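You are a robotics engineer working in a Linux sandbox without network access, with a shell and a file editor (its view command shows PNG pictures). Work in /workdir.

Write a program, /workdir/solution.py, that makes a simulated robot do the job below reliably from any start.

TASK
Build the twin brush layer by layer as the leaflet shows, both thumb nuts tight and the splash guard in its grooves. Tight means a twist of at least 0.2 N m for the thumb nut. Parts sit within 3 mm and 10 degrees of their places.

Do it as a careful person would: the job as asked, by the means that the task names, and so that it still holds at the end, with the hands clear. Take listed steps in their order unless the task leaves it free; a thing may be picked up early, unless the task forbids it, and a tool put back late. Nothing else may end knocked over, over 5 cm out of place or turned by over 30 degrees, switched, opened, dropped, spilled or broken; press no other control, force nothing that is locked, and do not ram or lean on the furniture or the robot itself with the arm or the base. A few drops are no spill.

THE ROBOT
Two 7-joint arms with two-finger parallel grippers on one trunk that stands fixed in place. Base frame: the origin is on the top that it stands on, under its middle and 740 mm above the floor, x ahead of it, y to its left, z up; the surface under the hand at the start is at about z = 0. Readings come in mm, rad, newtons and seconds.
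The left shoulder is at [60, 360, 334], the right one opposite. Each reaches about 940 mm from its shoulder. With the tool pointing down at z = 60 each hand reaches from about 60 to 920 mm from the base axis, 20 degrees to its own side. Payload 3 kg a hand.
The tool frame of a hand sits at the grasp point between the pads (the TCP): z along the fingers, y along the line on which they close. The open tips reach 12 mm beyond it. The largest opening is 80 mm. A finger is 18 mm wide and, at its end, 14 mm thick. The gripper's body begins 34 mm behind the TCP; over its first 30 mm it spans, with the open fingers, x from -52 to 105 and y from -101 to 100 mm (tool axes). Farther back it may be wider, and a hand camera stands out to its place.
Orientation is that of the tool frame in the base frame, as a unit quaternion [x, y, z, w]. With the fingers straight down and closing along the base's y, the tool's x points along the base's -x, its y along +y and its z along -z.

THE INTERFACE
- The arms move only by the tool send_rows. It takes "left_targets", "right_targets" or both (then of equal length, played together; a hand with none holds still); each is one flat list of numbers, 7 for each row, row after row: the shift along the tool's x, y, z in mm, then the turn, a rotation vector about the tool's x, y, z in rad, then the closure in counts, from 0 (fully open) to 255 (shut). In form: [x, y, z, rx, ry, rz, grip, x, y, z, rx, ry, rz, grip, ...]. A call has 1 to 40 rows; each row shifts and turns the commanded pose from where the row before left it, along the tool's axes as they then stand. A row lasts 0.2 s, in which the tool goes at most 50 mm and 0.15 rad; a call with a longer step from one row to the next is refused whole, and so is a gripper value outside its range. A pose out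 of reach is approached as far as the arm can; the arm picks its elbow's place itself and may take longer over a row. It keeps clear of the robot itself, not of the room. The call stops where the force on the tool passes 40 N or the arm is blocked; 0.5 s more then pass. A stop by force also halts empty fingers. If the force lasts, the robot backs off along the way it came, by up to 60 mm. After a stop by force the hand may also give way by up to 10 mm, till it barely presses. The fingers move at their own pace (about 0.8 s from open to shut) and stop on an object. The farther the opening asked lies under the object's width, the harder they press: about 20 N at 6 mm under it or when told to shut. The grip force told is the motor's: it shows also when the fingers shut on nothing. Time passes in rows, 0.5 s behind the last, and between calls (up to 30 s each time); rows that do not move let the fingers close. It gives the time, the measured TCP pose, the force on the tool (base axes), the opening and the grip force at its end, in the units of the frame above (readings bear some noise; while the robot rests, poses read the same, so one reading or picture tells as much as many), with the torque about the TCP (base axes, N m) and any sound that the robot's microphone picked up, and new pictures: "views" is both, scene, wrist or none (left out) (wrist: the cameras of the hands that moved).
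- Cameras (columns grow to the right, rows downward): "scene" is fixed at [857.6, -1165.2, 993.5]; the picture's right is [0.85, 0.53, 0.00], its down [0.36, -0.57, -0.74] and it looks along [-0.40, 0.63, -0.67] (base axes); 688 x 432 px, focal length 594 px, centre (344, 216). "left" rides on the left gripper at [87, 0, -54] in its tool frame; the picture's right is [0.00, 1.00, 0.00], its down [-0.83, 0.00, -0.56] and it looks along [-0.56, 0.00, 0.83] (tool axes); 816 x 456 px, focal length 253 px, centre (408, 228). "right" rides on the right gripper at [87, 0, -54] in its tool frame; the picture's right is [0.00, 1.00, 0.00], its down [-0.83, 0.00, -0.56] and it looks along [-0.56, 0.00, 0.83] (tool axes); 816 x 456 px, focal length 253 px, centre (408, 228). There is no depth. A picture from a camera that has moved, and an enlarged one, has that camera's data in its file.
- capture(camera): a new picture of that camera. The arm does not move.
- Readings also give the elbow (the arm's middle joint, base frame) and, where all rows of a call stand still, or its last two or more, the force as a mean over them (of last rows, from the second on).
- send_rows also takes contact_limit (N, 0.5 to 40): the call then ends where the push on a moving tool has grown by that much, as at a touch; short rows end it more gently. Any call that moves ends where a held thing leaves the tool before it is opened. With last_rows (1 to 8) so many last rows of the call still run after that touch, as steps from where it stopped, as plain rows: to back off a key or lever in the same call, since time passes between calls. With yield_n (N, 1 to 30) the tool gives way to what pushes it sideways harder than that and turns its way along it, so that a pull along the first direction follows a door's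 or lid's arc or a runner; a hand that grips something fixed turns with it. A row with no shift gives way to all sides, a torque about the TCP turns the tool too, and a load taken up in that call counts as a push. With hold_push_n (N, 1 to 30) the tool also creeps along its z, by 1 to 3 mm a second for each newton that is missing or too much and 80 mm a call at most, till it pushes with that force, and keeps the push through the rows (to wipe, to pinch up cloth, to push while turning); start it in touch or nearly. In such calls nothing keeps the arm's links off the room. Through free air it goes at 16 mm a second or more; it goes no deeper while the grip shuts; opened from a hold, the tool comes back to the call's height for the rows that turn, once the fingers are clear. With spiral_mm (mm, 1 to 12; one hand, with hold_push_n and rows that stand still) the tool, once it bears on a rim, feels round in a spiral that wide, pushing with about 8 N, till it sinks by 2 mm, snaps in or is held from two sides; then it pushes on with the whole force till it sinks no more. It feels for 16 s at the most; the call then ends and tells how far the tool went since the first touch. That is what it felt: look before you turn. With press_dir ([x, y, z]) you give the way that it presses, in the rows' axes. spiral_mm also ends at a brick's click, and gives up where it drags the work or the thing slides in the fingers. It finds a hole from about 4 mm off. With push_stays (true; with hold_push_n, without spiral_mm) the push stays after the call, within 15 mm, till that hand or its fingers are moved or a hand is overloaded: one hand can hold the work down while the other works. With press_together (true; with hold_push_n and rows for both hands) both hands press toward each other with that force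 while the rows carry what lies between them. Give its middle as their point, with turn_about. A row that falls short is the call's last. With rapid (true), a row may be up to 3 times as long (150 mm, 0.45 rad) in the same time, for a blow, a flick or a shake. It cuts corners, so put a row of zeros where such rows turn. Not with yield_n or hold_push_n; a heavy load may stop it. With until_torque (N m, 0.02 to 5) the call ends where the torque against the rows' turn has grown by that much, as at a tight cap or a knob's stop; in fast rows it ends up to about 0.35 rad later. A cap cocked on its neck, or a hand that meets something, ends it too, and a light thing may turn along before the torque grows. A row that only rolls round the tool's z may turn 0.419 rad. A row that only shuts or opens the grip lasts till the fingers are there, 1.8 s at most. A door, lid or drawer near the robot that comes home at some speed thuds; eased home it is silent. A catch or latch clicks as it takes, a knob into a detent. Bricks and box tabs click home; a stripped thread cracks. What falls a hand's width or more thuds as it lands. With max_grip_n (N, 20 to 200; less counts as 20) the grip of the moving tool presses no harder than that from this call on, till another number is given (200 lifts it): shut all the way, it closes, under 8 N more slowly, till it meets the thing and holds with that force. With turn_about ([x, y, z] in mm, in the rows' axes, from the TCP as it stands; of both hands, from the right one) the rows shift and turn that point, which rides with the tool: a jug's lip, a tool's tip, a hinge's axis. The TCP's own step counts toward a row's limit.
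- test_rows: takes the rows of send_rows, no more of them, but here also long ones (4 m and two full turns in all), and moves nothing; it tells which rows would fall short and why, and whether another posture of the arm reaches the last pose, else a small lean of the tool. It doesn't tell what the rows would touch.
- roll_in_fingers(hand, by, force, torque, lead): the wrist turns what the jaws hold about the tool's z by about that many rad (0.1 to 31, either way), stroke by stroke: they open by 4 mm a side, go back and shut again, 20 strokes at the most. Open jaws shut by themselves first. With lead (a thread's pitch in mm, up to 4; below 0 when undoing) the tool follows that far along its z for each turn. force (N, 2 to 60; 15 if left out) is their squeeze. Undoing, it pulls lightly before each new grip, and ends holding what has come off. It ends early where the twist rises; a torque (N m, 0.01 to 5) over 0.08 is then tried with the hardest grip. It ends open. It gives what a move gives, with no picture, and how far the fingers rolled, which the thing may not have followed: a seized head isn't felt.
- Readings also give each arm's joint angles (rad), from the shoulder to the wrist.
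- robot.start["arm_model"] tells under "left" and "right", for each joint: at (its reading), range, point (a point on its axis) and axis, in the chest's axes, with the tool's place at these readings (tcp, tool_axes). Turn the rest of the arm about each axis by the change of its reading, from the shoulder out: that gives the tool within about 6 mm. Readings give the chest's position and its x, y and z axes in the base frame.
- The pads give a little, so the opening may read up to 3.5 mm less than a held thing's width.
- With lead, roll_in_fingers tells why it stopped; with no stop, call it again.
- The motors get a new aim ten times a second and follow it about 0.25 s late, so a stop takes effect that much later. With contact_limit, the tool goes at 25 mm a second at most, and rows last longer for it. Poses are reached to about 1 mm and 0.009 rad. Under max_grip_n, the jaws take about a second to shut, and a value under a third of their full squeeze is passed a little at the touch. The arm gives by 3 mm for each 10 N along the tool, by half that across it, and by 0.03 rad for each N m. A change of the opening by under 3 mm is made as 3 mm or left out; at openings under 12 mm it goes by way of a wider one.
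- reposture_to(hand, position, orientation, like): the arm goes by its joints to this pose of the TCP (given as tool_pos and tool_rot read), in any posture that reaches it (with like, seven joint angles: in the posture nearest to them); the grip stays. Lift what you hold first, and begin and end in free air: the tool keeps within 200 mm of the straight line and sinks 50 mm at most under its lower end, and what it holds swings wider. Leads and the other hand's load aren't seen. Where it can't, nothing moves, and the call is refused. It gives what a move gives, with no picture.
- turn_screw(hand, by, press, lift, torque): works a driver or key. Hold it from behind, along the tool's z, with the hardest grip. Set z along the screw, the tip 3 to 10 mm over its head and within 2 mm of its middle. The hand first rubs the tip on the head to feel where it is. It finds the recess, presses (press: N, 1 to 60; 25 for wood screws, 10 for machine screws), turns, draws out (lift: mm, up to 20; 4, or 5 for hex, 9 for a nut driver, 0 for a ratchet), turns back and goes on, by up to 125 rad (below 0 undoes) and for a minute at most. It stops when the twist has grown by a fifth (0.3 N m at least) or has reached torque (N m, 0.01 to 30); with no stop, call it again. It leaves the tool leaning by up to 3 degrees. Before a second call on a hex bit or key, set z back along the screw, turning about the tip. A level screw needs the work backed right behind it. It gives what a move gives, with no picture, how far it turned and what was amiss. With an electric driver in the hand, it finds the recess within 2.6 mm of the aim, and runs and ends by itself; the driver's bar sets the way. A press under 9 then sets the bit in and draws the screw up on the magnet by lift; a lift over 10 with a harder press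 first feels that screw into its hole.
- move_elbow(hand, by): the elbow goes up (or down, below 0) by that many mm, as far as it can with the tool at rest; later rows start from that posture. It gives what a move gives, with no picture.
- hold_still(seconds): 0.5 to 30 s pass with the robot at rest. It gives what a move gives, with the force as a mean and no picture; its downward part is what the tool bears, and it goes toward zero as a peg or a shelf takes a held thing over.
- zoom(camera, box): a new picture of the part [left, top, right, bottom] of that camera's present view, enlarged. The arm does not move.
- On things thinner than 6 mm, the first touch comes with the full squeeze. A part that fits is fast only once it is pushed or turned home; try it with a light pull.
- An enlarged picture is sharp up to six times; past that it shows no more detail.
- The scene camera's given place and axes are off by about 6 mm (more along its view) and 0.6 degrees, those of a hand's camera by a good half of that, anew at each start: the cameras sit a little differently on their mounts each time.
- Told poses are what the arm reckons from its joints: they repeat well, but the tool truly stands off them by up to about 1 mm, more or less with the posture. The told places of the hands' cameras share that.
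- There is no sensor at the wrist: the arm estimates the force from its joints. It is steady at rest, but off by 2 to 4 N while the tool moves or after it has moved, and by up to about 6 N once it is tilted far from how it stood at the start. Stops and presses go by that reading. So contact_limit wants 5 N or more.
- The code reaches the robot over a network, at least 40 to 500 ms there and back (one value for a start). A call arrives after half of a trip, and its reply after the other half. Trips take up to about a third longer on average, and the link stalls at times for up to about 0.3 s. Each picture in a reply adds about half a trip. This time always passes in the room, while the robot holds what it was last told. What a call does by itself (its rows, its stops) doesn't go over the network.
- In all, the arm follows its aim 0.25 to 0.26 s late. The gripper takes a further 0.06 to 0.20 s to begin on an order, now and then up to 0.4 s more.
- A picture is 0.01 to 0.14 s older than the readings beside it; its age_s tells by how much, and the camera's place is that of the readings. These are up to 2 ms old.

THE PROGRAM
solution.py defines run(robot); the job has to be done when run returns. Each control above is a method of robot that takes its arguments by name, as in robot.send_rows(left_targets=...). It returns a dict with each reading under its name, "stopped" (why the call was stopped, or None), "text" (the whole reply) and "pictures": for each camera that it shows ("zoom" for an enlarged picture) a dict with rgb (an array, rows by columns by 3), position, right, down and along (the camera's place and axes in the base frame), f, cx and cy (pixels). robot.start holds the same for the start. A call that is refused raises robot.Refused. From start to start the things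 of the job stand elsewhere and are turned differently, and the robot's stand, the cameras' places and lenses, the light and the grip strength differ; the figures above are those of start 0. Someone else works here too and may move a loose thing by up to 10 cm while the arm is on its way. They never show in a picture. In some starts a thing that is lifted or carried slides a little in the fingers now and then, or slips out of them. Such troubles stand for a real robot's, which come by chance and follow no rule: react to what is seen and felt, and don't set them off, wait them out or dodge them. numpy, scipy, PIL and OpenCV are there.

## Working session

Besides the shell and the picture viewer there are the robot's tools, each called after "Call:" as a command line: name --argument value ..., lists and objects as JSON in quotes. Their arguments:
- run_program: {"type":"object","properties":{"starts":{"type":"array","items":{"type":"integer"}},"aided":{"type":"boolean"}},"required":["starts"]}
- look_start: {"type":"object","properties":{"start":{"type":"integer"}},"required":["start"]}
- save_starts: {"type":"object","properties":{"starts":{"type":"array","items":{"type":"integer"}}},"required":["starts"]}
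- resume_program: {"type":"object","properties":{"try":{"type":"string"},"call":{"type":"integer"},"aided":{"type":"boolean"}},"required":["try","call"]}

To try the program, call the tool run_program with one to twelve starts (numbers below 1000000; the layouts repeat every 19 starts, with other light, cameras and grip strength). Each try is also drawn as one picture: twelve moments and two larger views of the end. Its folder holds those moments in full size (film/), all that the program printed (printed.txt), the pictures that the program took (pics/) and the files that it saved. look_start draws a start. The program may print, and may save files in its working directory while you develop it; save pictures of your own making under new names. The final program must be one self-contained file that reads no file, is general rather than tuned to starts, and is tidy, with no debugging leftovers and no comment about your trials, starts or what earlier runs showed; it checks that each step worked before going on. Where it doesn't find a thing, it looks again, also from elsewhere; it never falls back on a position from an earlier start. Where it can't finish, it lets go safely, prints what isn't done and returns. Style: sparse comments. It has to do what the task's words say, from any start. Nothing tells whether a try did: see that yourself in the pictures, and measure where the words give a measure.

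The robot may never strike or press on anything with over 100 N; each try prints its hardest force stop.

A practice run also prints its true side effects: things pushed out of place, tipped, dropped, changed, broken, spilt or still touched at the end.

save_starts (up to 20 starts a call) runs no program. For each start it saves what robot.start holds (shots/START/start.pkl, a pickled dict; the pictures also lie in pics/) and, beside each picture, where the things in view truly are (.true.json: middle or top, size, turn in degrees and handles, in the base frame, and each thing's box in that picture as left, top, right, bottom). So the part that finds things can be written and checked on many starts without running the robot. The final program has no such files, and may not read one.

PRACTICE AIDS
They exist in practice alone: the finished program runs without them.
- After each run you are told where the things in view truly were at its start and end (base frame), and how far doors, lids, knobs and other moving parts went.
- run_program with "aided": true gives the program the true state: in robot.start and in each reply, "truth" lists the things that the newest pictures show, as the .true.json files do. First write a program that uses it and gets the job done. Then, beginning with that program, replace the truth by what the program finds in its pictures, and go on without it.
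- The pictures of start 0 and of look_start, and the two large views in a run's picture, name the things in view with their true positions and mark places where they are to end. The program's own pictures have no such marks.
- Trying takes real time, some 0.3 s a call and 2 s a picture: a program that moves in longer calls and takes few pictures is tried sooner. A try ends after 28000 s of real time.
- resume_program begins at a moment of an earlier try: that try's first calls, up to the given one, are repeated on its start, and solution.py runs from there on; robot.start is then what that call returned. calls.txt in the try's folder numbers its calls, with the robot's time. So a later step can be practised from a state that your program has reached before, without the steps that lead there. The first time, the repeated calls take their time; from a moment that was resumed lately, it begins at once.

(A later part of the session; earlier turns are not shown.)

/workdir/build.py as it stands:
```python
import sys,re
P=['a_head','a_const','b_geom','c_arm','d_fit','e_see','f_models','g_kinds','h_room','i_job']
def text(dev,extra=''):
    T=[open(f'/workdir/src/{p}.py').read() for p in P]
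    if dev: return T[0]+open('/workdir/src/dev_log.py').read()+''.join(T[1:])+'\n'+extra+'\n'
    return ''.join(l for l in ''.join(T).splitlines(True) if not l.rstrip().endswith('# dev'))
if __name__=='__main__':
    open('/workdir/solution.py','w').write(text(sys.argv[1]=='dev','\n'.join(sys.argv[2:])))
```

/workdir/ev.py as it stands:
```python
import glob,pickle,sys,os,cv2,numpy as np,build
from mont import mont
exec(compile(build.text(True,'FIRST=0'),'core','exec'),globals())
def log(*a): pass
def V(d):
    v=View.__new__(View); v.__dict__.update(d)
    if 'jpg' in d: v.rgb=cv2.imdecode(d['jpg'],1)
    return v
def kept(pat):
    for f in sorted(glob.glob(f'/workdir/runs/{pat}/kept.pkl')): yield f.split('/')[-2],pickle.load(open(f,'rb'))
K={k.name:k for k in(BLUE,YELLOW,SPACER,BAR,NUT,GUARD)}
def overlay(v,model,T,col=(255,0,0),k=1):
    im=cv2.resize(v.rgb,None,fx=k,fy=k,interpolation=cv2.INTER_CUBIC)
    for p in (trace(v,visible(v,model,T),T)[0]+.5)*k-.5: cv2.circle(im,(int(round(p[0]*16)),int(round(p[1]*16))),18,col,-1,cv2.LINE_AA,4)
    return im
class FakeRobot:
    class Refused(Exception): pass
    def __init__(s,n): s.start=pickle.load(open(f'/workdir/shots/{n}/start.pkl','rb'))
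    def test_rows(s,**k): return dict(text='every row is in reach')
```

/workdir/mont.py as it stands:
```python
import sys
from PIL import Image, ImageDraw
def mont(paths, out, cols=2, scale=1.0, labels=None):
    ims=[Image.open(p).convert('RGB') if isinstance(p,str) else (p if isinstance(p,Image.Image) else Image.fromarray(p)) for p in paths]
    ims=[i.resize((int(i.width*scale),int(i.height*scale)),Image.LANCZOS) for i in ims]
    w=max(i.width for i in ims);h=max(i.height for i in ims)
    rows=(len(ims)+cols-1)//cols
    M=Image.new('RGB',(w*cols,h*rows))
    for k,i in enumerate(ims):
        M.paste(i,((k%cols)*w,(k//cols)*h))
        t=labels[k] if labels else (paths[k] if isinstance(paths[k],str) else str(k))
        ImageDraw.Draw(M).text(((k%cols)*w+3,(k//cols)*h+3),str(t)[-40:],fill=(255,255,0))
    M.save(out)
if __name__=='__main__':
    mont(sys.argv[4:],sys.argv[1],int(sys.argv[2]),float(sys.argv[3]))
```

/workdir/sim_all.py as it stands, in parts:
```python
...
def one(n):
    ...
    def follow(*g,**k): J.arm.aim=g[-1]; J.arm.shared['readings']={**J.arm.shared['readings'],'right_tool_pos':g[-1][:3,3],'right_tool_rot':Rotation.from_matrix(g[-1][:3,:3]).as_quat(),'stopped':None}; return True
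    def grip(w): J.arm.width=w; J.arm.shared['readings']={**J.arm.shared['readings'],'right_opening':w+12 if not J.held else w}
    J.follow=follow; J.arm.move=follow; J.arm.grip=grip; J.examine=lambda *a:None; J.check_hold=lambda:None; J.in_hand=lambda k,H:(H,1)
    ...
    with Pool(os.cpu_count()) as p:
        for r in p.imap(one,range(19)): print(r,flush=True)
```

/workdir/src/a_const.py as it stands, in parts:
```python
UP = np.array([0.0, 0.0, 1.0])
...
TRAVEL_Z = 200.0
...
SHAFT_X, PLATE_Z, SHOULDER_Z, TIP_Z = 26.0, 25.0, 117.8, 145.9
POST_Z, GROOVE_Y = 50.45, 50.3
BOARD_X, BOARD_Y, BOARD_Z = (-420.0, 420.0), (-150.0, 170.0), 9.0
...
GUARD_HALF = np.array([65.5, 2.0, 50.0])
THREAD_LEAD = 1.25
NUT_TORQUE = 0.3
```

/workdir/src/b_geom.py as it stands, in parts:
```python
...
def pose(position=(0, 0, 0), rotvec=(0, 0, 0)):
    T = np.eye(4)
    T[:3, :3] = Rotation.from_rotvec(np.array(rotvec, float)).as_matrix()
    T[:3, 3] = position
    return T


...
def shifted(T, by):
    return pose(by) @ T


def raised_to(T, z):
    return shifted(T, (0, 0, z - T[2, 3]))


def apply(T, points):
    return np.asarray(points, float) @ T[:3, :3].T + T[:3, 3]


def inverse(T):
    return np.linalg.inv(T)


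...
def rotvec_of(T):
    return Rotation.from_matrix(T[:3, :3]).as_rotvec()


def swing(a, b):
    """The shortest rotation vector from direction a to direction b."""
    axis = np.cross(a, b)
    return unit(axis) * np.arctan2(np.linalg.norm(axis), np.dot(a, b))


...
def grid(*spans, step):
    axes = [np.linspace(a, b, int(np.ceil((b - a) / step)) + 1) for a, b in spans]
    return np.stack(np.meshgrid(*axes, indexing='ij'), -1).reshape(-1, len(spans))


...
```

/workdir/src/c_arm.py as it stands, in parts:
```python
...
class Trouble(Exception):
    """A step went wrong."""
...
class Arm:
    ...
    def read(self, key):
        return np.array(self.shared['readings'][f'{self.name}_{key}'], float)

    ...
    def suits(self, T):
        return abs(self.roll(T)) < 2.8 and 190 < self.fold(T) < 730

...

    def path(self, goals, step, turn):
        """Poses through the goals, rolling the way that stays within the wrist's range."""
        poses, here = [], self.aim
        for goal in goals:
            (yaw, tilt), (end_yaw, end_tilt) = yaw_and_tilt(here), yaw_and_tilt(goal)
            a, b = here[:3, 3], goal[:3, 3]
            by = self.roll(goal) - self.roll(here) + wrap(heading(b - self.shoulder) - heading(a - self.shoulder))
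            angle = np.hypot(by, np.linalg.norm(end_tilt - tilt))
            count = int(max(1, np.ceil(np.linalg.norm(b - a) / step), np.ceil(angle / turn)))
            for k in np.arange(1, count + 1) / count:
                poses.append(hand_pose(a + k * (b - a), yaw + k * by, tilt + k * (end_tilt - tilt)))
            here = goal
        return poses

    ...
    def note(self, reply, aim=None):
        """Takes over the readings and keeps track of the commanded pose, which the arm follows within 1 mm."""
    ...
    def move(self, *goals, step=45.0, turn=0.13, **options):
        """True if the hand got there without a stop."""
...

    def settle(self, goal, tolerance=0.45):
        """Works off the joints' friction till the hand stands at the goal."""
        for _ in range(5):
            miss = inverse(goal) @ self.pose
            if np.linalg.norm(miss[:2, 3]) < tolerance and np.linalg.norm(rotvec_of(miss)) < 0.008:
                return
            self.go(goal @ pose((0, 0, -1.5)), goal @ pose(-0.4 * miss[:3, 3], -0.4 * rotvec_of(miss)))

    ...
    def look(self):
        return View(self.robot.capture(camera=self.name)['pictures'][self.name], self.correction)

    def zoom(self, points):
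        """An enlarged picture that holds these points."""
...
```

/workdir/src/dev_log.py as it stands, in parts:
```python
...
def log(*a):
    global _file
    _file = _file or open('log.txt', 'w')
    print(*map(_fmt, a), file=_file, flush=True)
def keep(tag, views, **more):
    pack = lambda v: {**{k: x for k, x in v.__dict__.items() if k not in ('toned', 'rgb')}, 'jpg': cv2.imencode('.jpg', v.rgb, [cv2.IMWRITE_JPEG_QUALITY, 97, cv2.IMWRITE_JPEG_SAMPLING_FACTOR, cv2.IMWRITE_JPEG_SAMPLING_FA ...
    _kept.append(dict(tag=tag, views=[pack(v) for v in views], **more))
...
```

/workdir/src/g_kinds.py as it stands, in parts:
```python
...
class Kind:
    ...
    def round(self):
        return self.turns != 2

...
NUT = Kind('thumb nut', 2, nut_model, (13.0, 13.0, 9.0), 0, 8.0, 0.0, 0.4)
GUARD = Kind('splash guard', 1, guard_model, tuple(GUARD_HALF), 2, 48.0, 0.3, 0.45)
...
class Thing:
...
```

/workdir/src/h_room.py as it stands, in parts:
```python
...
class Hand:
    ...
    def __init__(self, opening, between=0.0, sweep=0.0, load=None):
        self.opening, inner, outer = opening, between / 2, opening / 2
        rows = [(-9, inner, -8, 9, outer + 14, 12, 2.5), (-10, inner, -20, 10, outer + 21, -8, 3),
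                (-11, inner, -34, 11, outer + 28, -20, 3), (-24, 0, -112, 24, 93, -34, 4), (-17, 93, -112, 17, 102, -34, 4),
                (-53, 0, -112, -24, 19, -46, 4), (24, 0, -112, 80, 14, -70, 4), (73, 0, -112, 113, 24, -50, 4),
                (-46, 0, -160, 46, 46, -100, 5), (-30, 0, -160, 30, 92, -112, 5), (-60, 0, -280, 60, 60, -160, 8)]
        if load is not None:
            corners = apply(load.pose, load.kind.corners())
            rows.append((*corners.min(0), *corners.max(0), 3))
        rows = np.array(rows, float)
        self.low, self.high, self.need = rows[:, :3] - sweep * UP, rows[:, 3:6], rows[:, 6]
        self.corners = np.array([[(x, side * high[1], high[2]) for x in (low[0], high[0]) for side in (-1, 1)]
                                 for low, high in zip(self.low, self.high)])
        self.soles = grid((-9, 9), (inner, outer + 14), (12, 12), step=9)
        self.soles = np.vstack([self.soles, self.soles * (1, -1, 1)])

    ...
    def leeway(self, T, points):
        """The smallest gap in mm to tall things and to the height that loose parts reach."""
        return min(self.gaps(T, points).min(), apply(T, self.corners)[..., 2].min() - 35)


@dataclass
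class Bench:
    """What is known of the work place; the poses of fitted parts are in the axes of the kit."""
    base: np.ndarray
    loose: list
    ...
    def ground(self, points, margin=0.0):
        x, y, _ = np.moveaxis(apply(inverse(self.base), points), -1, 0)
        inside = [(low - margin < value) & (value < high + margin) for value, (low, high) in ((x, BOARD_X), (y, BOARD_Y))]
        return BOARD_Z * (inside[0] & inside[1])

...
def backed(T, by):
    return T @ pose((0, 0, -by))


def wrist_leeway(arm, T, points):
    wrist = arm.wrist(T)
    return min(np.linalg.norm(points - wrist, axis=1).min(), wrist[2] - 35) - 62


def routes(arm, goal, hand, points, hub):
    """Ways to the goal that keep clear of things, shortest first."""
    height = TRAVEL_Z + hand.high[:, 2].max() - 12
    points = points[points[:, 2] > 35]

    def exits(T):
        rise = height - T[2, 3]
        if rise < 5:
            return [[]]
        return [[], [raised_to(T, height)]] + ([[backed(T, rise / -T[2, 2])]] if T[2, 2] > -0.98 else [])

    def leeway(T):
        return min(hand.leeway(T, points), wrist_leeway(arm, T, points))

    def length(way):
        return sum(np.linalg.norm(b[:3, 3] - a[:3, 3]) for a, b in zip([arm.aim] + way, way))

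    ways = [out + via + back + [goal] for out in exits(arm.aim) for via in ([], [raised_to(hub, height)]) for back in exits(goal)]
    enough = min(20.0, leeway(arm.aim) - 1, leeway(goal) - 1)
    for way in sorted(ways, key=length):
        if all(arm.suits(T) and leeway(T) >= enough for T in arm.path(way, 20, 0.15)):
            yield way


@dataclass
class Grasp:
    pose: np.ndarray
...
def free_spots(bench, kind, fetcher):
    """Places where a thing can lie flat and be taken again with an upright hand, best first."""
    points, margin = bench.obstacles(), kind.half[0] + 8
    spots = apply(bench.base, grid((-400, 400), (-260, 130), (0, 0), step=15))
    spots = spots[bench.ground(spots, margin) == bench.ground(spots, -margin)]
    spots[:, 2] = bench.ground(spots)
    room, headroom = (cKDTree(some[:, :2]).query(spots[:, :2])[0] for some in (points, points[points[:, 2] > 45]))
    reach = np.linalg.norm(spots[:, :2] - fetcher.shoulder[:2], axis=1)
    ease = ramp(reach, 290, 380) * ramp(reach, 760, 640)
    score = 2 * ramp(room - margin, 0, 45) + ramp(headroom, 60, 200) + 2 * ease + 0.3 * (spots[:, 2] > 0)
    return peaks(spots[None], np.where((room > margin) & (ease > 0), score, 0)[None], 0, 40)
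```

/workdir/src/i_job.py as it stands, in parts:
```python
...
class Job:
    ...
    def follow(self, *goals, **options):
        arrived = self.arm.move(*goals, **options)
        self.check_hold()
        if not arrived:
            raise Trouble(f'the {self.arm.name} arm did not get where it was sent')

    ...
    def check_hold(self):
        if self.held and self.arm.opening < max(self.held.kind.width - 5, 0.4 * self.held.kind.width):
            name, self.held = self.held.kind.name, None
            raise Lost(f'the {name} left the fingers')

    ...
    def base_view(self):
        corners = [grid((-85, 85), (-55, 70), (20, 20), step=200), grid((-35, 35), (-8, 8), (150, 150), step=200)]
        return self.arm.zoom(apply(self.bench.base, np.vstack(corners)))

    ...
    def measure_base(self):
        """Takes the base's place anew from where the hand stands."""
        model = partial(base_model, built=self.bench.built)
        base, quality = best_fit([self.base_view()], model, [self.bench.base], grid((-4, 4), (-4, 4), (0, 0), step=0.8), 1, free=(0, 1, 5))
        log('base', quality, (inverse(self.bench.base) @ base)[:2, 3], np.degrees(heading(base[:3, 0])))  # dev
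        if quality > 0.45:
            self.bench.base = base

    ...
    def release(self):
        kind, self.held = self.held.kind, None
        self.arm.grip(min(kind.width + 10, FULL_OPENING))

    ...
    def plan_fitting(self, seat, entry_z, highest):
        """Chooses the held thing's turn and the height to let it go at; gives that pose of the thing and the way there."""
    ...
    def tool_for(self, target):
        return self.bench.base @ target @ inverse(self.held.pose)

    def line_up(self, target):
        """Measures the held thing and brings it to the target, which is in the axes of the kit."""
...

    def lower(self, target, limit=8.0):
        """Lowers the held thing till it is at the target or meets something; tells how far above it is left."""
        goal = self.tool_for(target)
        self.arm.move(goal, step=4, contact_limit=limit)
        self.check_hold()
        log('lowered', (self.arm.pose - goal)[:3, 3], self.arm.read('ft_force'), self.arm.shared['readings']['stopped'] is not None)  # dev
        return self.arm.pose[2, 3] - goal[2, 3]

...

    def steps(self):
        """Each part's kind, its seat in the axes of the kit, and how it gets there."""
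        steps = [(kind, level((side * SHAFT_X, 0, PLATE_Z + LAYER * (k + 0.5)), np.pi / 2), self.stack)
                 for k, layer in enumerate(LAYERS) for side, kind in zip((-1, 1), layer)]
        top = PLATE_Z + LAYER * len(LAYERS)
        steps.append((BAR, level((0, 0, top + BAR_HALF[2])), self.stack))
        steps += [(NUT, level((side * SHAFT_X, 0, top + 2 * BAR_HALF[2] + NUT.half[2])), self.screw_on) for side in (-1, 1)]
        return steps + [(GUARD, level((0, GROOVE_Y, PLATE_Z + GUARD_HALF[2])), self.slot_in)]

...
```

View /workdir/runs/013_start8/film.png

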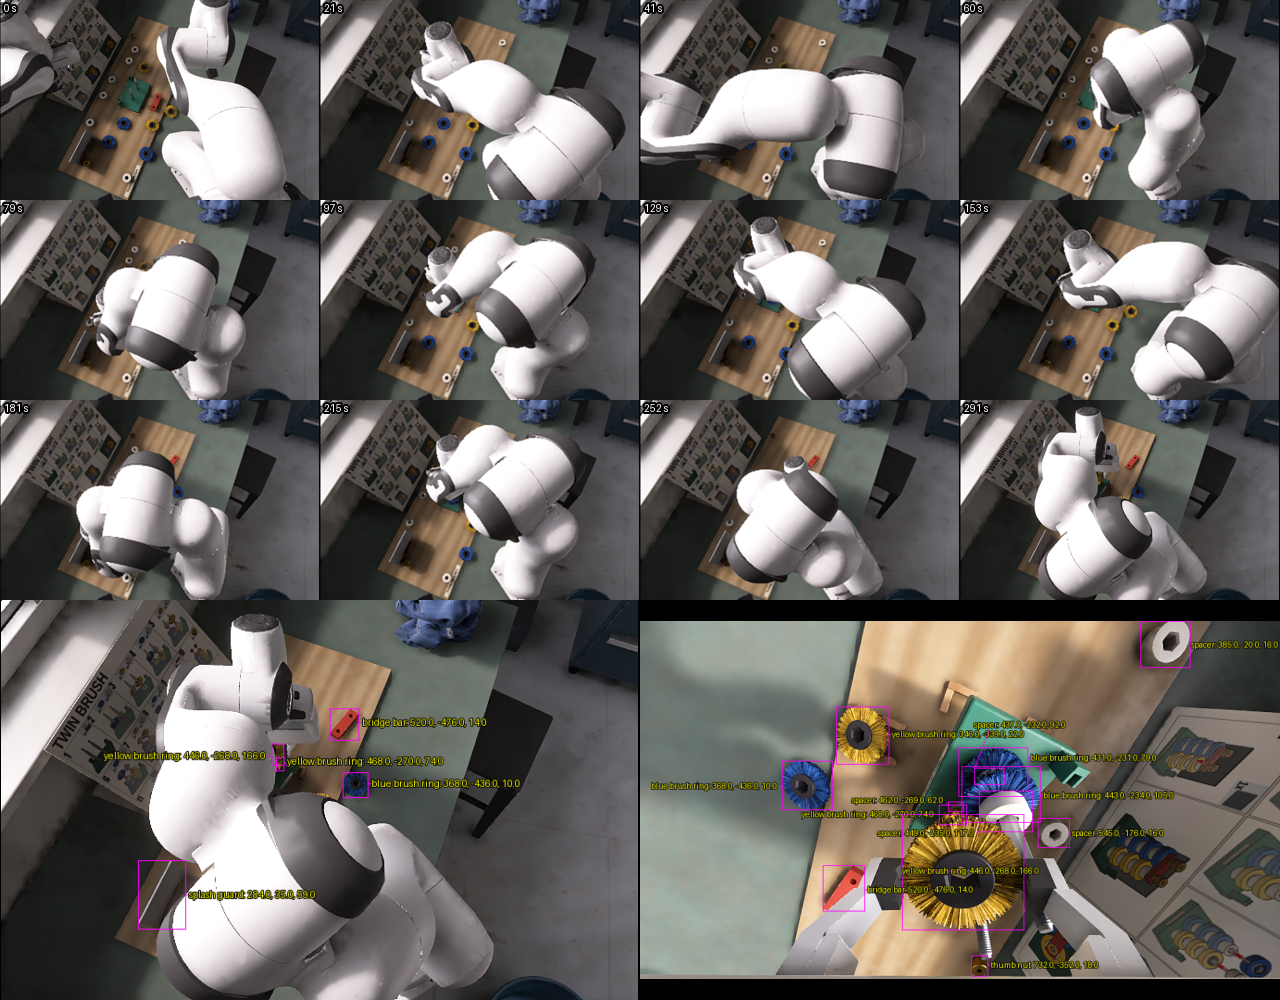

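```bash
cd /workdir && cut -c1-200 runs/013_start8/log.txt | grep -v -e '^examine' -e '^gripped' ; tail -n 8 runs/013_start8/calls.txt | cut -c1-400; head -1 runs/013_start5/log.txt; grep -e lowered -e '^base' runs/013_start5/log.txt | head -20
```

```text
calibrated [-0.9 2.1 3.5] [0.2 -0.3 -0.1] [428.9 -251.5] -44.91
guard fits [0.41, 0.51, 0.67]
survey [('blu', 274, -67, 16), ('blu', 327, -156, 16), ('blu', 368, -437, 7), ('blu', 164, -197, 16), ('yel', 295, -369, 7), ('yel', 269, -267, 16), ('yel', 545, -339, 16), ('bri', 358, -323, 20), ('t
MAKE ROOM bridge bar [357.9 -322.9 20.5]
grasp [344.2 -336.3 30.6] roll -94.75 tilt 3.22 rel 0.00 fold 225.41 room 2.13
in hand bridge bar 0.61 [0.3 -0.9 10.0] change [0.3 -0.9 1.0] [-3.5 0.5 -0.0]
put down [519.2 -475.7 9.0] [0.9 -0.2 0.1] [1.5 1.0 0.0]
STEP blue ring [-26.0 0.0 32.0] 69.60
grasp [324.2 -154.6 23.8] roll -94.09 tilt 0.93 rel 0.00 fold 269.97 room 5.00
in hand blue ring 0.74 [0.8 -1.0 7.2] change [0.3 -1.0 0.3] [-1.1 -0.3 0.1]
lowered [-0.1 -0.2 17.3] [-2.3 0.9 0.3] True
in hand blue ring 0.72 [0.7 -1.0 7.3] change [-0.1 -0.0 0.1] [0.0 -0.1 -0.3]
lowered [-1.4 -0.1 -0.4] [0.0 -0.3 0.1] False
base 0.69 [0.1 -0.1] -44.98
STEP spacer [26.0 0.0 32.0] 98.30
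grasp [606.1 -286.4 22.9] roll -120.17 tilt 0.21 rel -0.00 fold 474.59 room 3.45
in hand spacer 0.62 [0.4 -0.8 7.4] change [0.4 -0.8 0.2] [0.4 -0.2 1.0]
lowered [-0.2 0.0 -0.4] [0.0 0.6 0.3] False
base 0.78 [-0.1 0.0] -44.96
STEP spacer [-26.0 0.0 46.0] 127.10
grasp [597.2 -567.0 23.3] roll -80.17 tilt 0.63 rel -0.00 fold 497.61 room 5.00
in hand spacer 0.64 [0.8 -0.9 6.2] change [0.8 -0.9 -1.0] [1.1 0.5 -0.3]
lowered [0.2 -0.1 -0.8] [-2.2 2.0 0.8] False
base 0.77 [0.1 0.4] -44.96
STEP yellow ring [26.0 0.0 46.0] 153.50
grasp [544.9 -340.0 23.7] roll -58.60 tilt 0.53 rel -0.00 fold 412.07 room 4.23
in hand yellow ring 0.74 [0.7 -0.9 7.2] change [0.2 -0.9 0.4] [0.4 0.1 0.9]
lowered [-0.6 0.2 -0.3] [0.9 -0.9 -0.2] False
base 0.67 [-0.1 -0.4] -45.03
STEP blue ring [-26.0 0.0 60.0] 173.20
grasp [273.6 -66.9 23.0] roll -42.64 tilt 1.22 rel 0.00 fold 290.29 room 5.00
in hand blue ring 0.73 [1.0 -0.9 6.6] change [0.9 -0.9 -1.4] [0.7 1.1 -0.3]
lowered [-0.4 0.2 -1.4] [-3.5 -1.7 0.3] False
base 0.84 [-0.2 0.3] -44.97
STEP spacer [26.0 0.0 60.0] 193.80
grasp [653.1 -333.9 23.1] roll -70.01 tilt 0.37 rel -0.00 fold 516.47 room 4.48
in hand spacer 0.62 [1.3 -0.9 7.3] change [0.4 -0.9 -0.1] [0.5 0.4 -0.9]
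lowered [0.2 -0.4 -0.7] [1.7 -0.9 -1.0] False
base 0.76 [0.4 -0.2] -45.00
STEP spacer [-26.0 0.0 74.0] 217.60
grasp [483.9 -113.8 23.2] roll -52.63 tilt 0.19 rel 0.00 fold 415.87 room 5.00
in hand spacer 0.67 [0.9 -0.9 7.3] change [0.4 -0.9 0.0] [-0.1 0.8 0.9]
lowered [0.1 -0.2 0.1] [-2.3 2.3 0.4] False
base 0.75 [0.1 0.3] -45.04
STEP yellow ring [26.0 0.0 74.0] 242.20
grasp [293.8 -369.8 19.6] roll -19.83 tilt 19.08 rel 25.00 fold 233.03 room 5.00
guard fits [0.3, 0.33, 0.68]
survey [('blu', 368, -437, 7), ('blu', 165, -196, 16), ('yel', 346, -340, 16), ('yel', 270, -267, 16), ('bri', 520, -476, 20), ('thu', 224, 44, 18), ('thu', 735, -353, 18), ('spa', 387, -19, 16), ('sp
STEP yellow ring [26.0 0.0 74.0] 273.30
grasp [267.7 -267.0 25.4] roll -12.79 tilt 19.93 rel 16.00 fold 223.96 room 4.60
204 280.6 s zoom
205 281.2 s test_rows
206 282.6 s send_rows
207 284.8 s send_rows
208 285.8 s send_rows
209 287.4 s send_rows
210 287.7 s test_rows
211 290.8 s send_rows
calibrated [-2.5 -2.7 -2.9] [0.2 -0.2 -0.0] [426.2 -250.5] -45.32
lowered [0.1 0.2 0.2] [-0.6 -0.3 0.5] False
base 0.80 [0.1 -0.1] -45.46
lowered [0.3 0.2 0.7] [2.4 1.0 1.2] False
base 0.75 [-0.0 0.3] -45.44
lowered [0.1 -0.7 -0.5] [-0.8 0.3 -0.3] False
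base 0.81 [0.2 -0.3] -45.43
lowered [0.1 0.0 -0.8] [-0.8 -0.3 0.7] False
base 0.78 [-0.2 0.0] -45.48
lowered [0.2 0.3 -0.4] [-1.4 -0.6 0.5] False
base 0.81 [0.1 -0.1] -45.41
lowered [0.6 0.7 -1.2] [0.0 0.2 0.7] False
base 0.77 [-0.2 0.2] -45.34
lowered [0.5 -0.3 -0.2] [-2.9 0.8 0.8] False
base 0.81 [0.4 -0.2] -45.48
lowered [-0.3 0.4 -0.0] [1.5 3.8 2.3] False
base 0.81 [-0.3 0.0] -45.44
lowered [-0.3 0.6 -1.0] [0.7 -1.3 1.0] False
base 0.81 [0.2 -0.1] -45.50
lowered [0.6 0.4 0.1] [1.2 -0.5 0.5] False
base 0.80 [-0.4 0.1] -45.39
```

```bash
cd /workdir && cat > s.py <<'EOF'
from ev import *
ims=[]
for pat,sel in(('013_start17',(-6,-5,-1)),('013_start5',(-6,-4,-1))):
    for name,ks in kept(pat):
        ih=[k for k in ks if k['tag']=='in_hand']
        for i in sel:
            k=ih[i]; v=V(k['views'][0]); im=overlay(v,K[k['kind']].model,k['T'])
            print(name,k['T'][:3,3].round(1),np.degrees(rotvec_of(k['T'])).round(1), k['tool'][:3,3].round(1))
            ims.append(im)
mont(ims,'v/a.png',3,0.6)
EOF
python3 s.py; ls runs/013_start17 runs/013_start17/film; grep -n -i -e gripped runs/013_start8/log.txt | tail -3
```

```text
013_start17 [ 443.6 -267.9  160.3] [-0.3  0.4 45.5] [ 443.8 -265.8  167. ]
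013_start17 [ 443.2 -264.9  161.4] [-1.2  0.3 44.6] [ 443.4 -262.6  168. ]
013_start17 [ 443.2 -266.6  161. ] [ 0.8  0.2 56.9] [ 443.  -264.5  167.6]
013_start5 [ 405.8 -230.6  159.7] [-1.00e-01 -1.00e-01  1.04e+02] [ 405.7 -229.3  168.9]
013_start5 [ 406.3 -230.1  160.9] [  0.2  -0.7 104.9] [ 406.2 -229.   170. ]
013_start5 [ 406.5 -230.2  160. ] [ -0.5  -0.3 116.1] [ 406.1 -229.   169.1]
runs/013_start17:
calls.txt
film
film.png
kept.pkl
log.txt
pics
printed.txt
solution.py

runs/013_start17/film:
00_0s.png
01_14s.png
02_33s.png
03_50s.png
04_63s.png
05_75s.png
06_92s.png
07_105s.png
08_117s.png
09_136s.png
10_162s.png
11_175s.png
58:gripped 33.80 [37.8]
66:gripped 56.40 [37.8]
72:gripped 56.60 [38.5]
```

View /workdir/v/a.png

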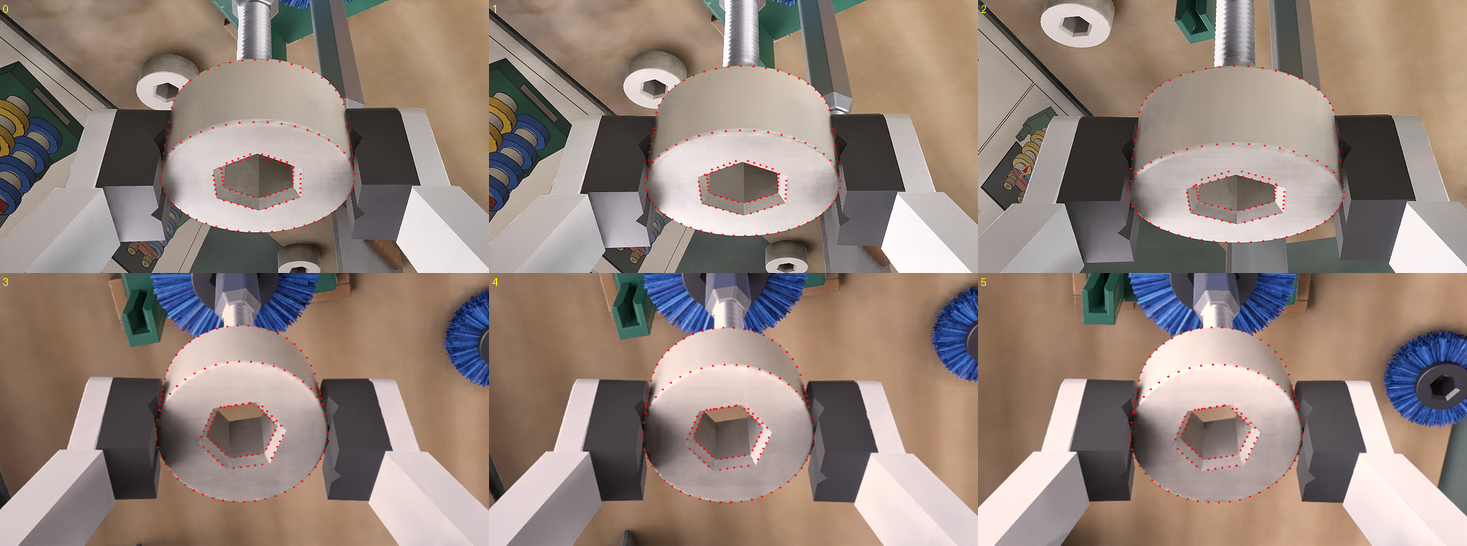

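```bash
cd /workdir && python3 - <<'EOF'
p='src/h_room.py'; s=open(p).read()
s=s.replace('''        if load is not None:
            corners = apply(load.pose, load.kind.corners())
            rows.append((*corners.min(0), *corners.max(0), 3))
        rows = np.array(rows, float)
''','''        rows, self.load = np.array(rows, float), load
''')
s=s.replace('''        """The smallest gap in mm to tall things and to the height that loose parts reach."""
        return min(self.gaps(T, points).min(), apply(T, self.corners)[..., 2].min() - 35)
''','''        """The smallest gap in mm to tall things and to the height that loose parts reach."""
        gaps = [self.gaps(T, points).min(), apply(T, self.corners)[..., 2].min() - 35]
        if self.load:
            carried = T @ self.load.pose
            beyond = np.maximum(np.abs(apply(inverse(carried), points)) - self.load.kind.half, 0)
            gaps += [np.linalg.norm(beyond, axis=1).min(), apply(carried, self.load.kind.corners())[:, 2].min() - 35]
        return min(gaps)
''')
a=s.index('def routes('); b=s.index('@dataclass\nclass Grasp')
s=s[:a]+'''def routes(arm, goal, hand, points, hub):
    """Ways to the goal that keep clear of things, shortest first: straight out, across, straight in."""
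    height = TRAVEL_Z + (hand.load.kind.half[2] * 2 if hand.load else 0)
    points = points[points[:, 2] > 35]

    def leeway(T):
        return min(hand.leeway(T, points), wrist_leeway(arm, T, points))

    def clear(way, growth):
        ends = [(end, leeway(end) - 1) for end in (way[0], way[-1])]
        return all(arm.suits(T) and leeway(T) >= min(25, *(room + growth * apart(T, end) for end, room in ends))
                   for T in arm.path(way[1:], 20, 0.15, way[0]))

    def exits(T):
        rise = height - T[2, 3]
        ends = [raised_to(T, height)] + [backed(T, rise / -T[2, 2])] * int(T[2, 2] > -0.98) if rise > 5 else []
        return [[]] + [[end] for end in ends if clear([T, end], 0.0)]

    ways = itertools.product(exits(arm.aim), ([], [raised_to(hub, height)]), exits(goal))
    ways = [(out + via + back + [goal], (out or [arm.aim]) + via + (back or [goal])) for out, via, back in ways]
    for way, across in sorted(ways, key=lambda ways: sum(map(apart, [arm.aim] + ways[0], ways[0]))):
        if apart(across[0], across[-1]) < 25 or clear(across, 0.1):
            yield way


'''+s[b:]
s=s.replace("""    spots = apply(bench.base, grid((-400, 400), (-260, 130), (0, 0), step=15))
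    spots = spots[bench.ground(spots, margin) == bench.ground(spots, -margin)]
    spots[:, 2] = bench.ground(spots)
""","""    spots = apply(bench.base, grid(BOARD_X, BOARD_Y, (BOARD_Z, BOARD_Z), step=12))
    spots = spots[bench.ground(spots, -margin) > 0]
""").replace(" + 2 * ease + 0.3 * (spots[:, 2] > 0)"," + 2 * ease")
open(p,'w').write(s)

p='src/b_geom.py'; s=open(p).read()
s=s.replace('''def swing(''','''def apart(A, B):
    """About how far the hand's outer parts go between two poses."""
    return float(np.linalg.norm(A[:3, 3] - B[:3, 3]) + 50 * np.linalg.norm(A[:3, :3] - B[:3, :3]))


def swing(''')
open(p,'w').write(s)

p='src/c_arm.py'; s=open(p).read()
s=s.replace("def path(self, goals, step, turn):","def path(self, goals, step, turn, start=None):").replace("poses, here = [], self.aim","poses, here = [], self.aim if start is None else start")
a=s.index('    def settle('); b=s.index('    def grip(')
s=s[:a]+'''    def descend(self, goal, stages, limit):
        """Comes down gently in stages, each reckoned from where the hand really stands, which works off the joints' friction."""
        for above in stages:
            self.aim = self.pose
            arrived = self.move(shifted(goal, above * UP), step=4, contact_limit=limit)
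            log('   stage', above, (self.pose - goal)[:3, 3], np.degrees(rotvec_of(self.pose @ inverse(goal))), self.read('ft_force'), arrived)  # dev
            if not arrived:
                return False
        return True

'''+s[b:]
open(p,'w').write(s)

p='src/i_job.py'; s=open(p).read()
a=s.index('    def lower('); b=s.index('    def steps(')
s=s[:a]+'''    def lower(self, target, heights, limit):
        """Lowers the held thing over the target through these heights, till it meets something; tells its height."""
        self.arm.descend(self.tool_for(raised_to(target, 0.0)), heights, limit)
        self.check_hold()
        return (self.arm.pose @ self.held.pose)[2, 3]

    def stack(self, seat):
        """Threads the held ring, spacer or bar onto the shafts and lets it slide home."""
        kind = self.held.kind
        entry_z, shoulder_z = TIP_Z + kind.half[2] + 12, SHOULDER_Z + kind.half[2]
        target, way = self.plan_fitting(seat, entry_z, max(seat[2, 3], SHOULDER_Z + 1))
        self.follow(*way)
        for _ in range(3):
            self.line_up(raised_to(target, entry_z))
            keep('entry', [self.base_view()], base=self.bench.base, built=self.bench.built, kind=kind.name, H=self.held.pose)  # dev
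            heights = [entry_z - 4, entry_z - 8] + [z for z in shoulder_z + np.array([16, 9, 5]) if z > target[2, 3] + 3]
            if self.lower(target, heights + [target[2, 3]], 10) < max(shoulder_z, seat[2, 3]) + 1.5:
                break
            self.follow(self.tool_for(raised_to(target, entry_z)), step=10)
            self.measure_base()
        else:
            raise Trouble(f'the {kind.name} does not go onto the shaft')
        self.release()
        log('released', self.arm.shared['readings'].get('sound'), self.arm.shared['readings']['text'][-200:] if 'thud' in self.arm.shared['readings']['text'] else '')  # dev
        self.follow(shifted(self.arm.aim, 50 * UP), raised_to(self.arm.aim, TRAVEL_Z))
        self.bench.fitted.append(Thing(kind, raised_to(target, seat[2, 3])))
        keep('stacked', [self.base_view()], kind=kind.name, seat=self.bench.base @ self.bench.fitted[-1].pose)  # dev

    def screw_on(self, seat):
        on_tip = TIP_Z + NUT.half[2]
        target, way = self.plan_fitting(raised_to(seat, on_tip), on_tip + 14, on_tip)
        self.follow(*way)
        self.line_up(raised_to(target, on_tip + 14))
        self.lower(target, on_tip + np.array([10, 7, 4, 2, -5]), 5.0)
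        for _ in range(4):
            reply = self.robot.roll_in_fingers(hand=self.arm.name, by=31, force=15, torque=NUT_TORQUE, lead=THREAD_LEAD)
            self.arm.note(reply)
            log('roll', self.arm.pose[:3, 3], reply['text'][:400], sorted(reply) if _ == 0 else '')  # dev
            keep('rolled', [self.arm.zoom(apply(self.bench.base @ raised_to(seat, 148), NUT.corners(20)))])  # dev
        self.release()
        self.follow(raised_to(self.arm.aim, TRAVEL_Z))
        self.bench.fitted.append(Thing(NUT, seat))

    def slot_in(self, seat):
        on_posts = POST_Z + GUARD_HALF[2]
        target, way = self.plan_fitting(seat, on_posts + 14, seat[2, 3] + 6)
        self.follow(*way)
        self.line_up(raised_to(target, on_posts + 14))
        keep('guard', [self.arm.look()])  # dev
        self.lower(target, [on_posts + 10, on_posts + 6, on_posts + 3, seat[2, 3] - 1.5], 8)
        self.release()
        self.follow(raised_to(self.arm.aim, TRAVEL_Z))
        self.bench.fitted.append(Thing(GUARD, seat))

'''+s[b:]
s=s.replace("""        arrived = self.arm.move(*goals, **options)
        self.check_hold()
""","""        arrived = self.arm.move(*goals, **options)
        if not arrived: log('NOT ARRIVED', [g[:3, 3].round().tolist() for g in goals], self.arm.pose[:3, 3], self.arm.shared['readings']['text'][:300])  # dev
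        self.check_hold()
""")
open(p,'w').write(s)
EOF
python3 build.py dev FIRST=0; sed -i 's/p.imap(one,range(19))/p.imap(one,map(int,sys.argv[1:]) if sys.argv[1:] else range(19))/' sim_all.py; export OMP_NUM_THREADS=1 OPENBLAS_NUM_THREADS=1; time python3 sim_all.py 1 4 5 17
```

```text
1 BLK blu; (281,-426)l24 t17 r4.7; (694,-333)l-35 t9 r1.9; (98,-233)l45 t34 r3.2
4 FAIL the blue ring cannot be fitted as it is held
5 (248,-257)l25 t24 r4.2; (322,53)l-24 t23 r1.5
17 (76,-206)l35 t35 r2.4; (198,-248)l55 t36 r3.3
real	0m53.876s
user	1m31.263s
sys	0m3.289s
```

Call:
run_program --starts '[5,8,17]' --aided true

```text
start 5: the program crashed; ended at 527 s after 428 calls; force stops 0; side effects: tr bridge is still touched; picture: runs/014_start5/film.png
truly, at the start (base frame, mm): blue brush ring middle [450.0, -405.0, 16.0], turned -42.0 degrees; spacer middle [596.0, -405.0, 16.0], turned -45.0 degrees; yellow brush ring middle [438.0, -546.0, 7.0], turned -110.0 degrees; spacer middle [462.0, -134.0, 16.0], turned -19.0 degrees; blue brush ring middle [390.0, -74.0, 16.0], turned 148.0 degrees; spacer middle [513.0, -164.0, 16.0], turned -42.0 degrees; yellow brush ring middle [520.0, -356.0, 16.0], turned 18.0 degrees; spacer middle [322.0, 53.0, 16.0], turned 9.0 degrees; blue brush ring middle [248.0, -257.0, 16.0], turned 66.0 degrees; spacer middle [609.0, -289.0, 16.0], turned 123.0 degrees; yellow brush ring middle [477.0, -640.0, 7.0], turned 150.0 degrees; spacer middle [126.0, -40.0, 16.0], turned -113.0 degrees; blue brush ring middle [260.0, -109.0, 16.0], turned -22.0 degrees; spacer middle [694.0, -568.0, 16.0], turned -41.0 degrees; bridge bar middle [357.0, -322.0, 21.0], turned -45.0 degrees; splash guard middle [283.0, 35.0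, 59.0], turned -45.0 degrees
truly, at the end (base frame, mm): blue brush ring middle [409.0, -233.0, 60.0], turned -45.0 degrees; spacer middle [446.0, -270.0, 60.0], turned -45.0 degrees; yellow brush ring middle [446.0, -270.0, 74.0], turned -45.0 degrees; blue brush ring middle [409.0, -232.0, 32.0], turned 134.0 degrees; spacer middle [409.0, -233.0, 102.0], turned 15.0 degrees; yellow brush ring middle [446.0, -269.0, 102.0], turned 15.0 degrees; spacer middle [446.0, -269.0, 116.0], turned -105.0 degrees; blue brush ring middle [410.0, -233.0, 116.0], turned 15.0 degrees; spacer middle [446.0, -270.0, 32.0], turned 135.0 degrees; yellow brush ring middle [446.0, -270.0, 46.0], turned -165.0 degrees; blue brush ring middle [410.0, -233.0, 88.0], turned -44.0 degrees; spacer middle [409.0, -233.0, 46.0], turned 15.0 degrees; bridge bar middle [425.0, -249.0, 162.0], turned -45.0 degrees; splash guard middle [283.0, 35.0, 59.0], turned -45.0 degrees; thumb nut middle [240.0, 4.0, 18.0], turned -50.0 degrees; thumb nut middle [751.0, -436.0, 18.0], turned 3.0 degrees
Traceback (most recent call last):
  File "solution.py", line 1275, in run
    Job(robot).build()
    ~~~~~~~~~~~~~~~~^^
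  File "solution.py", line 1262, in build
    fit(seat)
    ~~~^^^^^^
  File "solution.py", line 1208, in stack
    raise Trouble(f'the {kind.name} does not go onto the shaft')
<run_path>.Trouble: the bridge bar does not go onto the shaft

start 8: the program crashed; ended at 1112 s after 509 calls; force stops 0; side effects: none; picture: runs/014_start8/film.png
truly, at the start (base frame, mm): blue brush ring middle [368.0, -436.0, 10.0], turned 110.0 degrees; spacer middle [652.0, -334.0, 16.0], turned 128.0 degrees; yellow brush ring middle [294.0, -368.0, 10.0], turned -50.0 degrees; spacer middle [544.0, -176.0, 16.0], turned -114.0 degrees; blue brush ring middle [324.0, -154.0, 16.0], turned 178.0 degrees; spacer middle [605.0, -286.0, 16.0], turned 30.0 degrees; yellow brush ring middle [544.0, -339.0, 16.0], turned -12.0 degrees; spacer middle [385.0, -20.0, 16.0], turned -88.0 degrees; blue brush ring middle [164.0, -195.0, 16.0], turned 106.0 degrees; spacer middle [483.0, -114.0, 16.0], turned 27.0 degrees; yellow brush ring middle [267.0, -267.0, 16.0], turned -85.0 degrees; spacer middle [105.0, -88.0, 16.0], turned 137.0 degrees; blue brush ring middle [272.0, -67.0, 16.0], turned 21.0 degrees; spacer middle [596.0, -566.0, 16.0], turned -107.0 degrees; bridge bar middle [357.0, -322.0, 21.0], turned -45.0 degrees; splash guard middle [283.0, 35.0, 59.0], turned -45.0 degrees
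truly, at the end (base frame, mm): blue brush ring middle [409.0, -232.0, 88.0], turned -167.0 degrees; spacer middle [446.0, -269.0, 32.0], turned 134.0 degrees; yellow brush ring middle [446.0, -269.0, 74.0], turned -106.0 degrees; spacer middle [446.0, -270.0, 60.0], turned -106.0 degrees; blue brush ring middle [409.0, -232.0, 32.0], turned 134.0 degrees; spacer middle [409.0, -232.0, 74.0], turned 13.0 degrees; yellow brush ring middle [446.0, -269.0, 46.0], turned 14.0 degrees; spacer middle [409.0, -232.0, 102.0], turned -108.0 degrees; blue brush ring middle [410.0, -232.0, 116.0], turned 12.0 degrees; spacer middle [446.0, -269.0, 88.0], turned 14.0 degrees; yellow brush ring middle [446.0, -269.0, 102.0], turned -166.0 degrees; spacer middle [446.0, -269.0, 116.0], turned 74.0 degrees; blue brush ring middle [409.0, -232.0, 60.0], turned 13.0 degrees; spacer middle [410.0, -232.0, 46.0], turned -45.0 degrees; bridge bar middle [428.0, -251.0, 127.0], turned -48.0 degrees; splash guard middle [283.0, 35.0, 59.0], turned -45.0 degrees
the fingers met something on their way to the blue ring
Traceback (most recent call last):
  File "solution.py", line 1275, in run
    Job(robot).build()
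    ~~~~~~~~~~~~~~~~^^
  File "solution.py", line 1261, in build
    self.fetch(kind)
    ~~~~~~~~~~^^^^^^
  File "solution.py", line 1092, in fetch
    if not self.take(thing).final:
           ~~~~~~~~~^^^^^^^
  File "solution.py", line 1065, in take
    raise Trouble(f'the {kind.name} cannot be gripped where it lies')
<run_path>.Trouble: the splash guard cannot be gripped where it lies

start 17: the program crashed; ended at 95 s after 55 calls; force stops 0; side effects: none; picture: runs/014_start17/film.png
truly, at the start (base frame, mm): blue brush ring middle [201.0, -246.0, 14.0], turned -32.0 degrees; spacer middle [626.0, -342.0, 16.0], turned -21.0 degrees; yellow brush ring middle [417.0, -457.0, 15.0], turned 29.0 degrees; spacer middle [463.0, -114.0, 16.0], turned 123.0 degrees; blue brush ring middle [389.0, -79.0, 16.0], turned -161.0 degrees; spacer middle [549.0, -192.0, 16.0], turned 112.0 degrees; yellow brush ring middle [522.0, -334.0, 16.0], turned -149.0 degrees; spacer middle [329.0, 80.0, 16.0], turned -116.0 degrees; blue brush ring middle [76.0, -206.0, 7.0], turned -26.0 degrees; spacer middle [608.0, -279.0, 16.0], turned -70.0 degrees; yellow brush ring middle [503.0, -499.0, 16.0], turned -59.0 degrees; spacer middle [115.0, -42.0, 16.0], turned -49.0 degrees; blue brush ring middle [171.0, 34.0, 16.0], turned -106.0 degrees; spacer middle [578.0, -593.0, 16.0], turned 73.0 degrees; bridge bar middle [357.0, -322.0, 21.0], turned -45.0 degrees; splash guard middle [283.0, 35.0, 59.0], turned -45.0 degrees
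truly, at the end (base frame, mm): blue brush ring middle [201.0, -246.0, 14.0], turned -32.0 degrees; spacer middle [626.0, -342.0, 16.0], turned -20.0 degrees; yellow brush ring middle [417.0, -457.0, 15.0], turned 29.0 degrees; spacer middle [463.0, -114.0, 16.0], turned 123.0 degrees; blue brush ring middle [343.0, -137.0, 16.0], turned -160.0 degrees; spacer middle [549.0, -192.0, 16.0], turned 112.0 degrees; yellow brush ring middle [522.0, -334.0, 16.0], turned -149.0 degrees; spacer middle [329.0, 80.0, 16.0], turned -116.0 degrees; blue brush ring middle [76.0, -206.0, 7.0], turned -26.0 degrees; spacer middle [608.0, -279.0, 16.0], turned -69.0 degrees; yellow brush ring middle [503.0, -499.0, 16.0], turned -59.0 degrees; spacer middle [115.0, -42.0, 16.0], turned -48.0 degrees; blue brush ring middle [171.0, 34.0, 16.0], turned -106.0 degrees; spacer middle [578.0, -593.0, 16.0], turned 73.0 degrees; bridge bar middle [624.0, -462.0, 14.0], turned -60.0 degrees; splash guard middle [283.0, 35.0, 59.0], turned -45.0 degrees
the fingers met something on their way to the blue ring
Traceback (most recent call last):
  File "solution.py", line 1261, in build
    self.fetch(kind)
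    ~~~~~~~~~~^^^^^^
  File "solution.py", line 1092, in fetch
    if not self.take(thing).final:
           ~~~~~~~~~^^^^^^^
  File "solution.py", line 1074, in take
    raise Lost(f'the fingers met something on their way to the {kind.name}')
<run_path>.Lost: the fingers met something on their way to the blue ring

During handling of the above exception, another exception occurred:

Traceback (most recent call last):
  File "solution.py", line 1275, in run
    Job(robot).build()
    ~~~~~~~~~~~~~~~~^^
  File "solution.py", line 1269, in build
    self.survey(kind)
    ~~~~~~~~~~~^^^^^^
  File "solution.py", line 1000, in survey
    self.follow(*way)
    ~~~~~~~~~~~^^^^^^
  File "solution.py", line 915, in follow
    raise Trouble(f'the {self.arm.name} arm did not get where it was sent')
<run_path>.Trouble: the right arm did not get where it was sent
```

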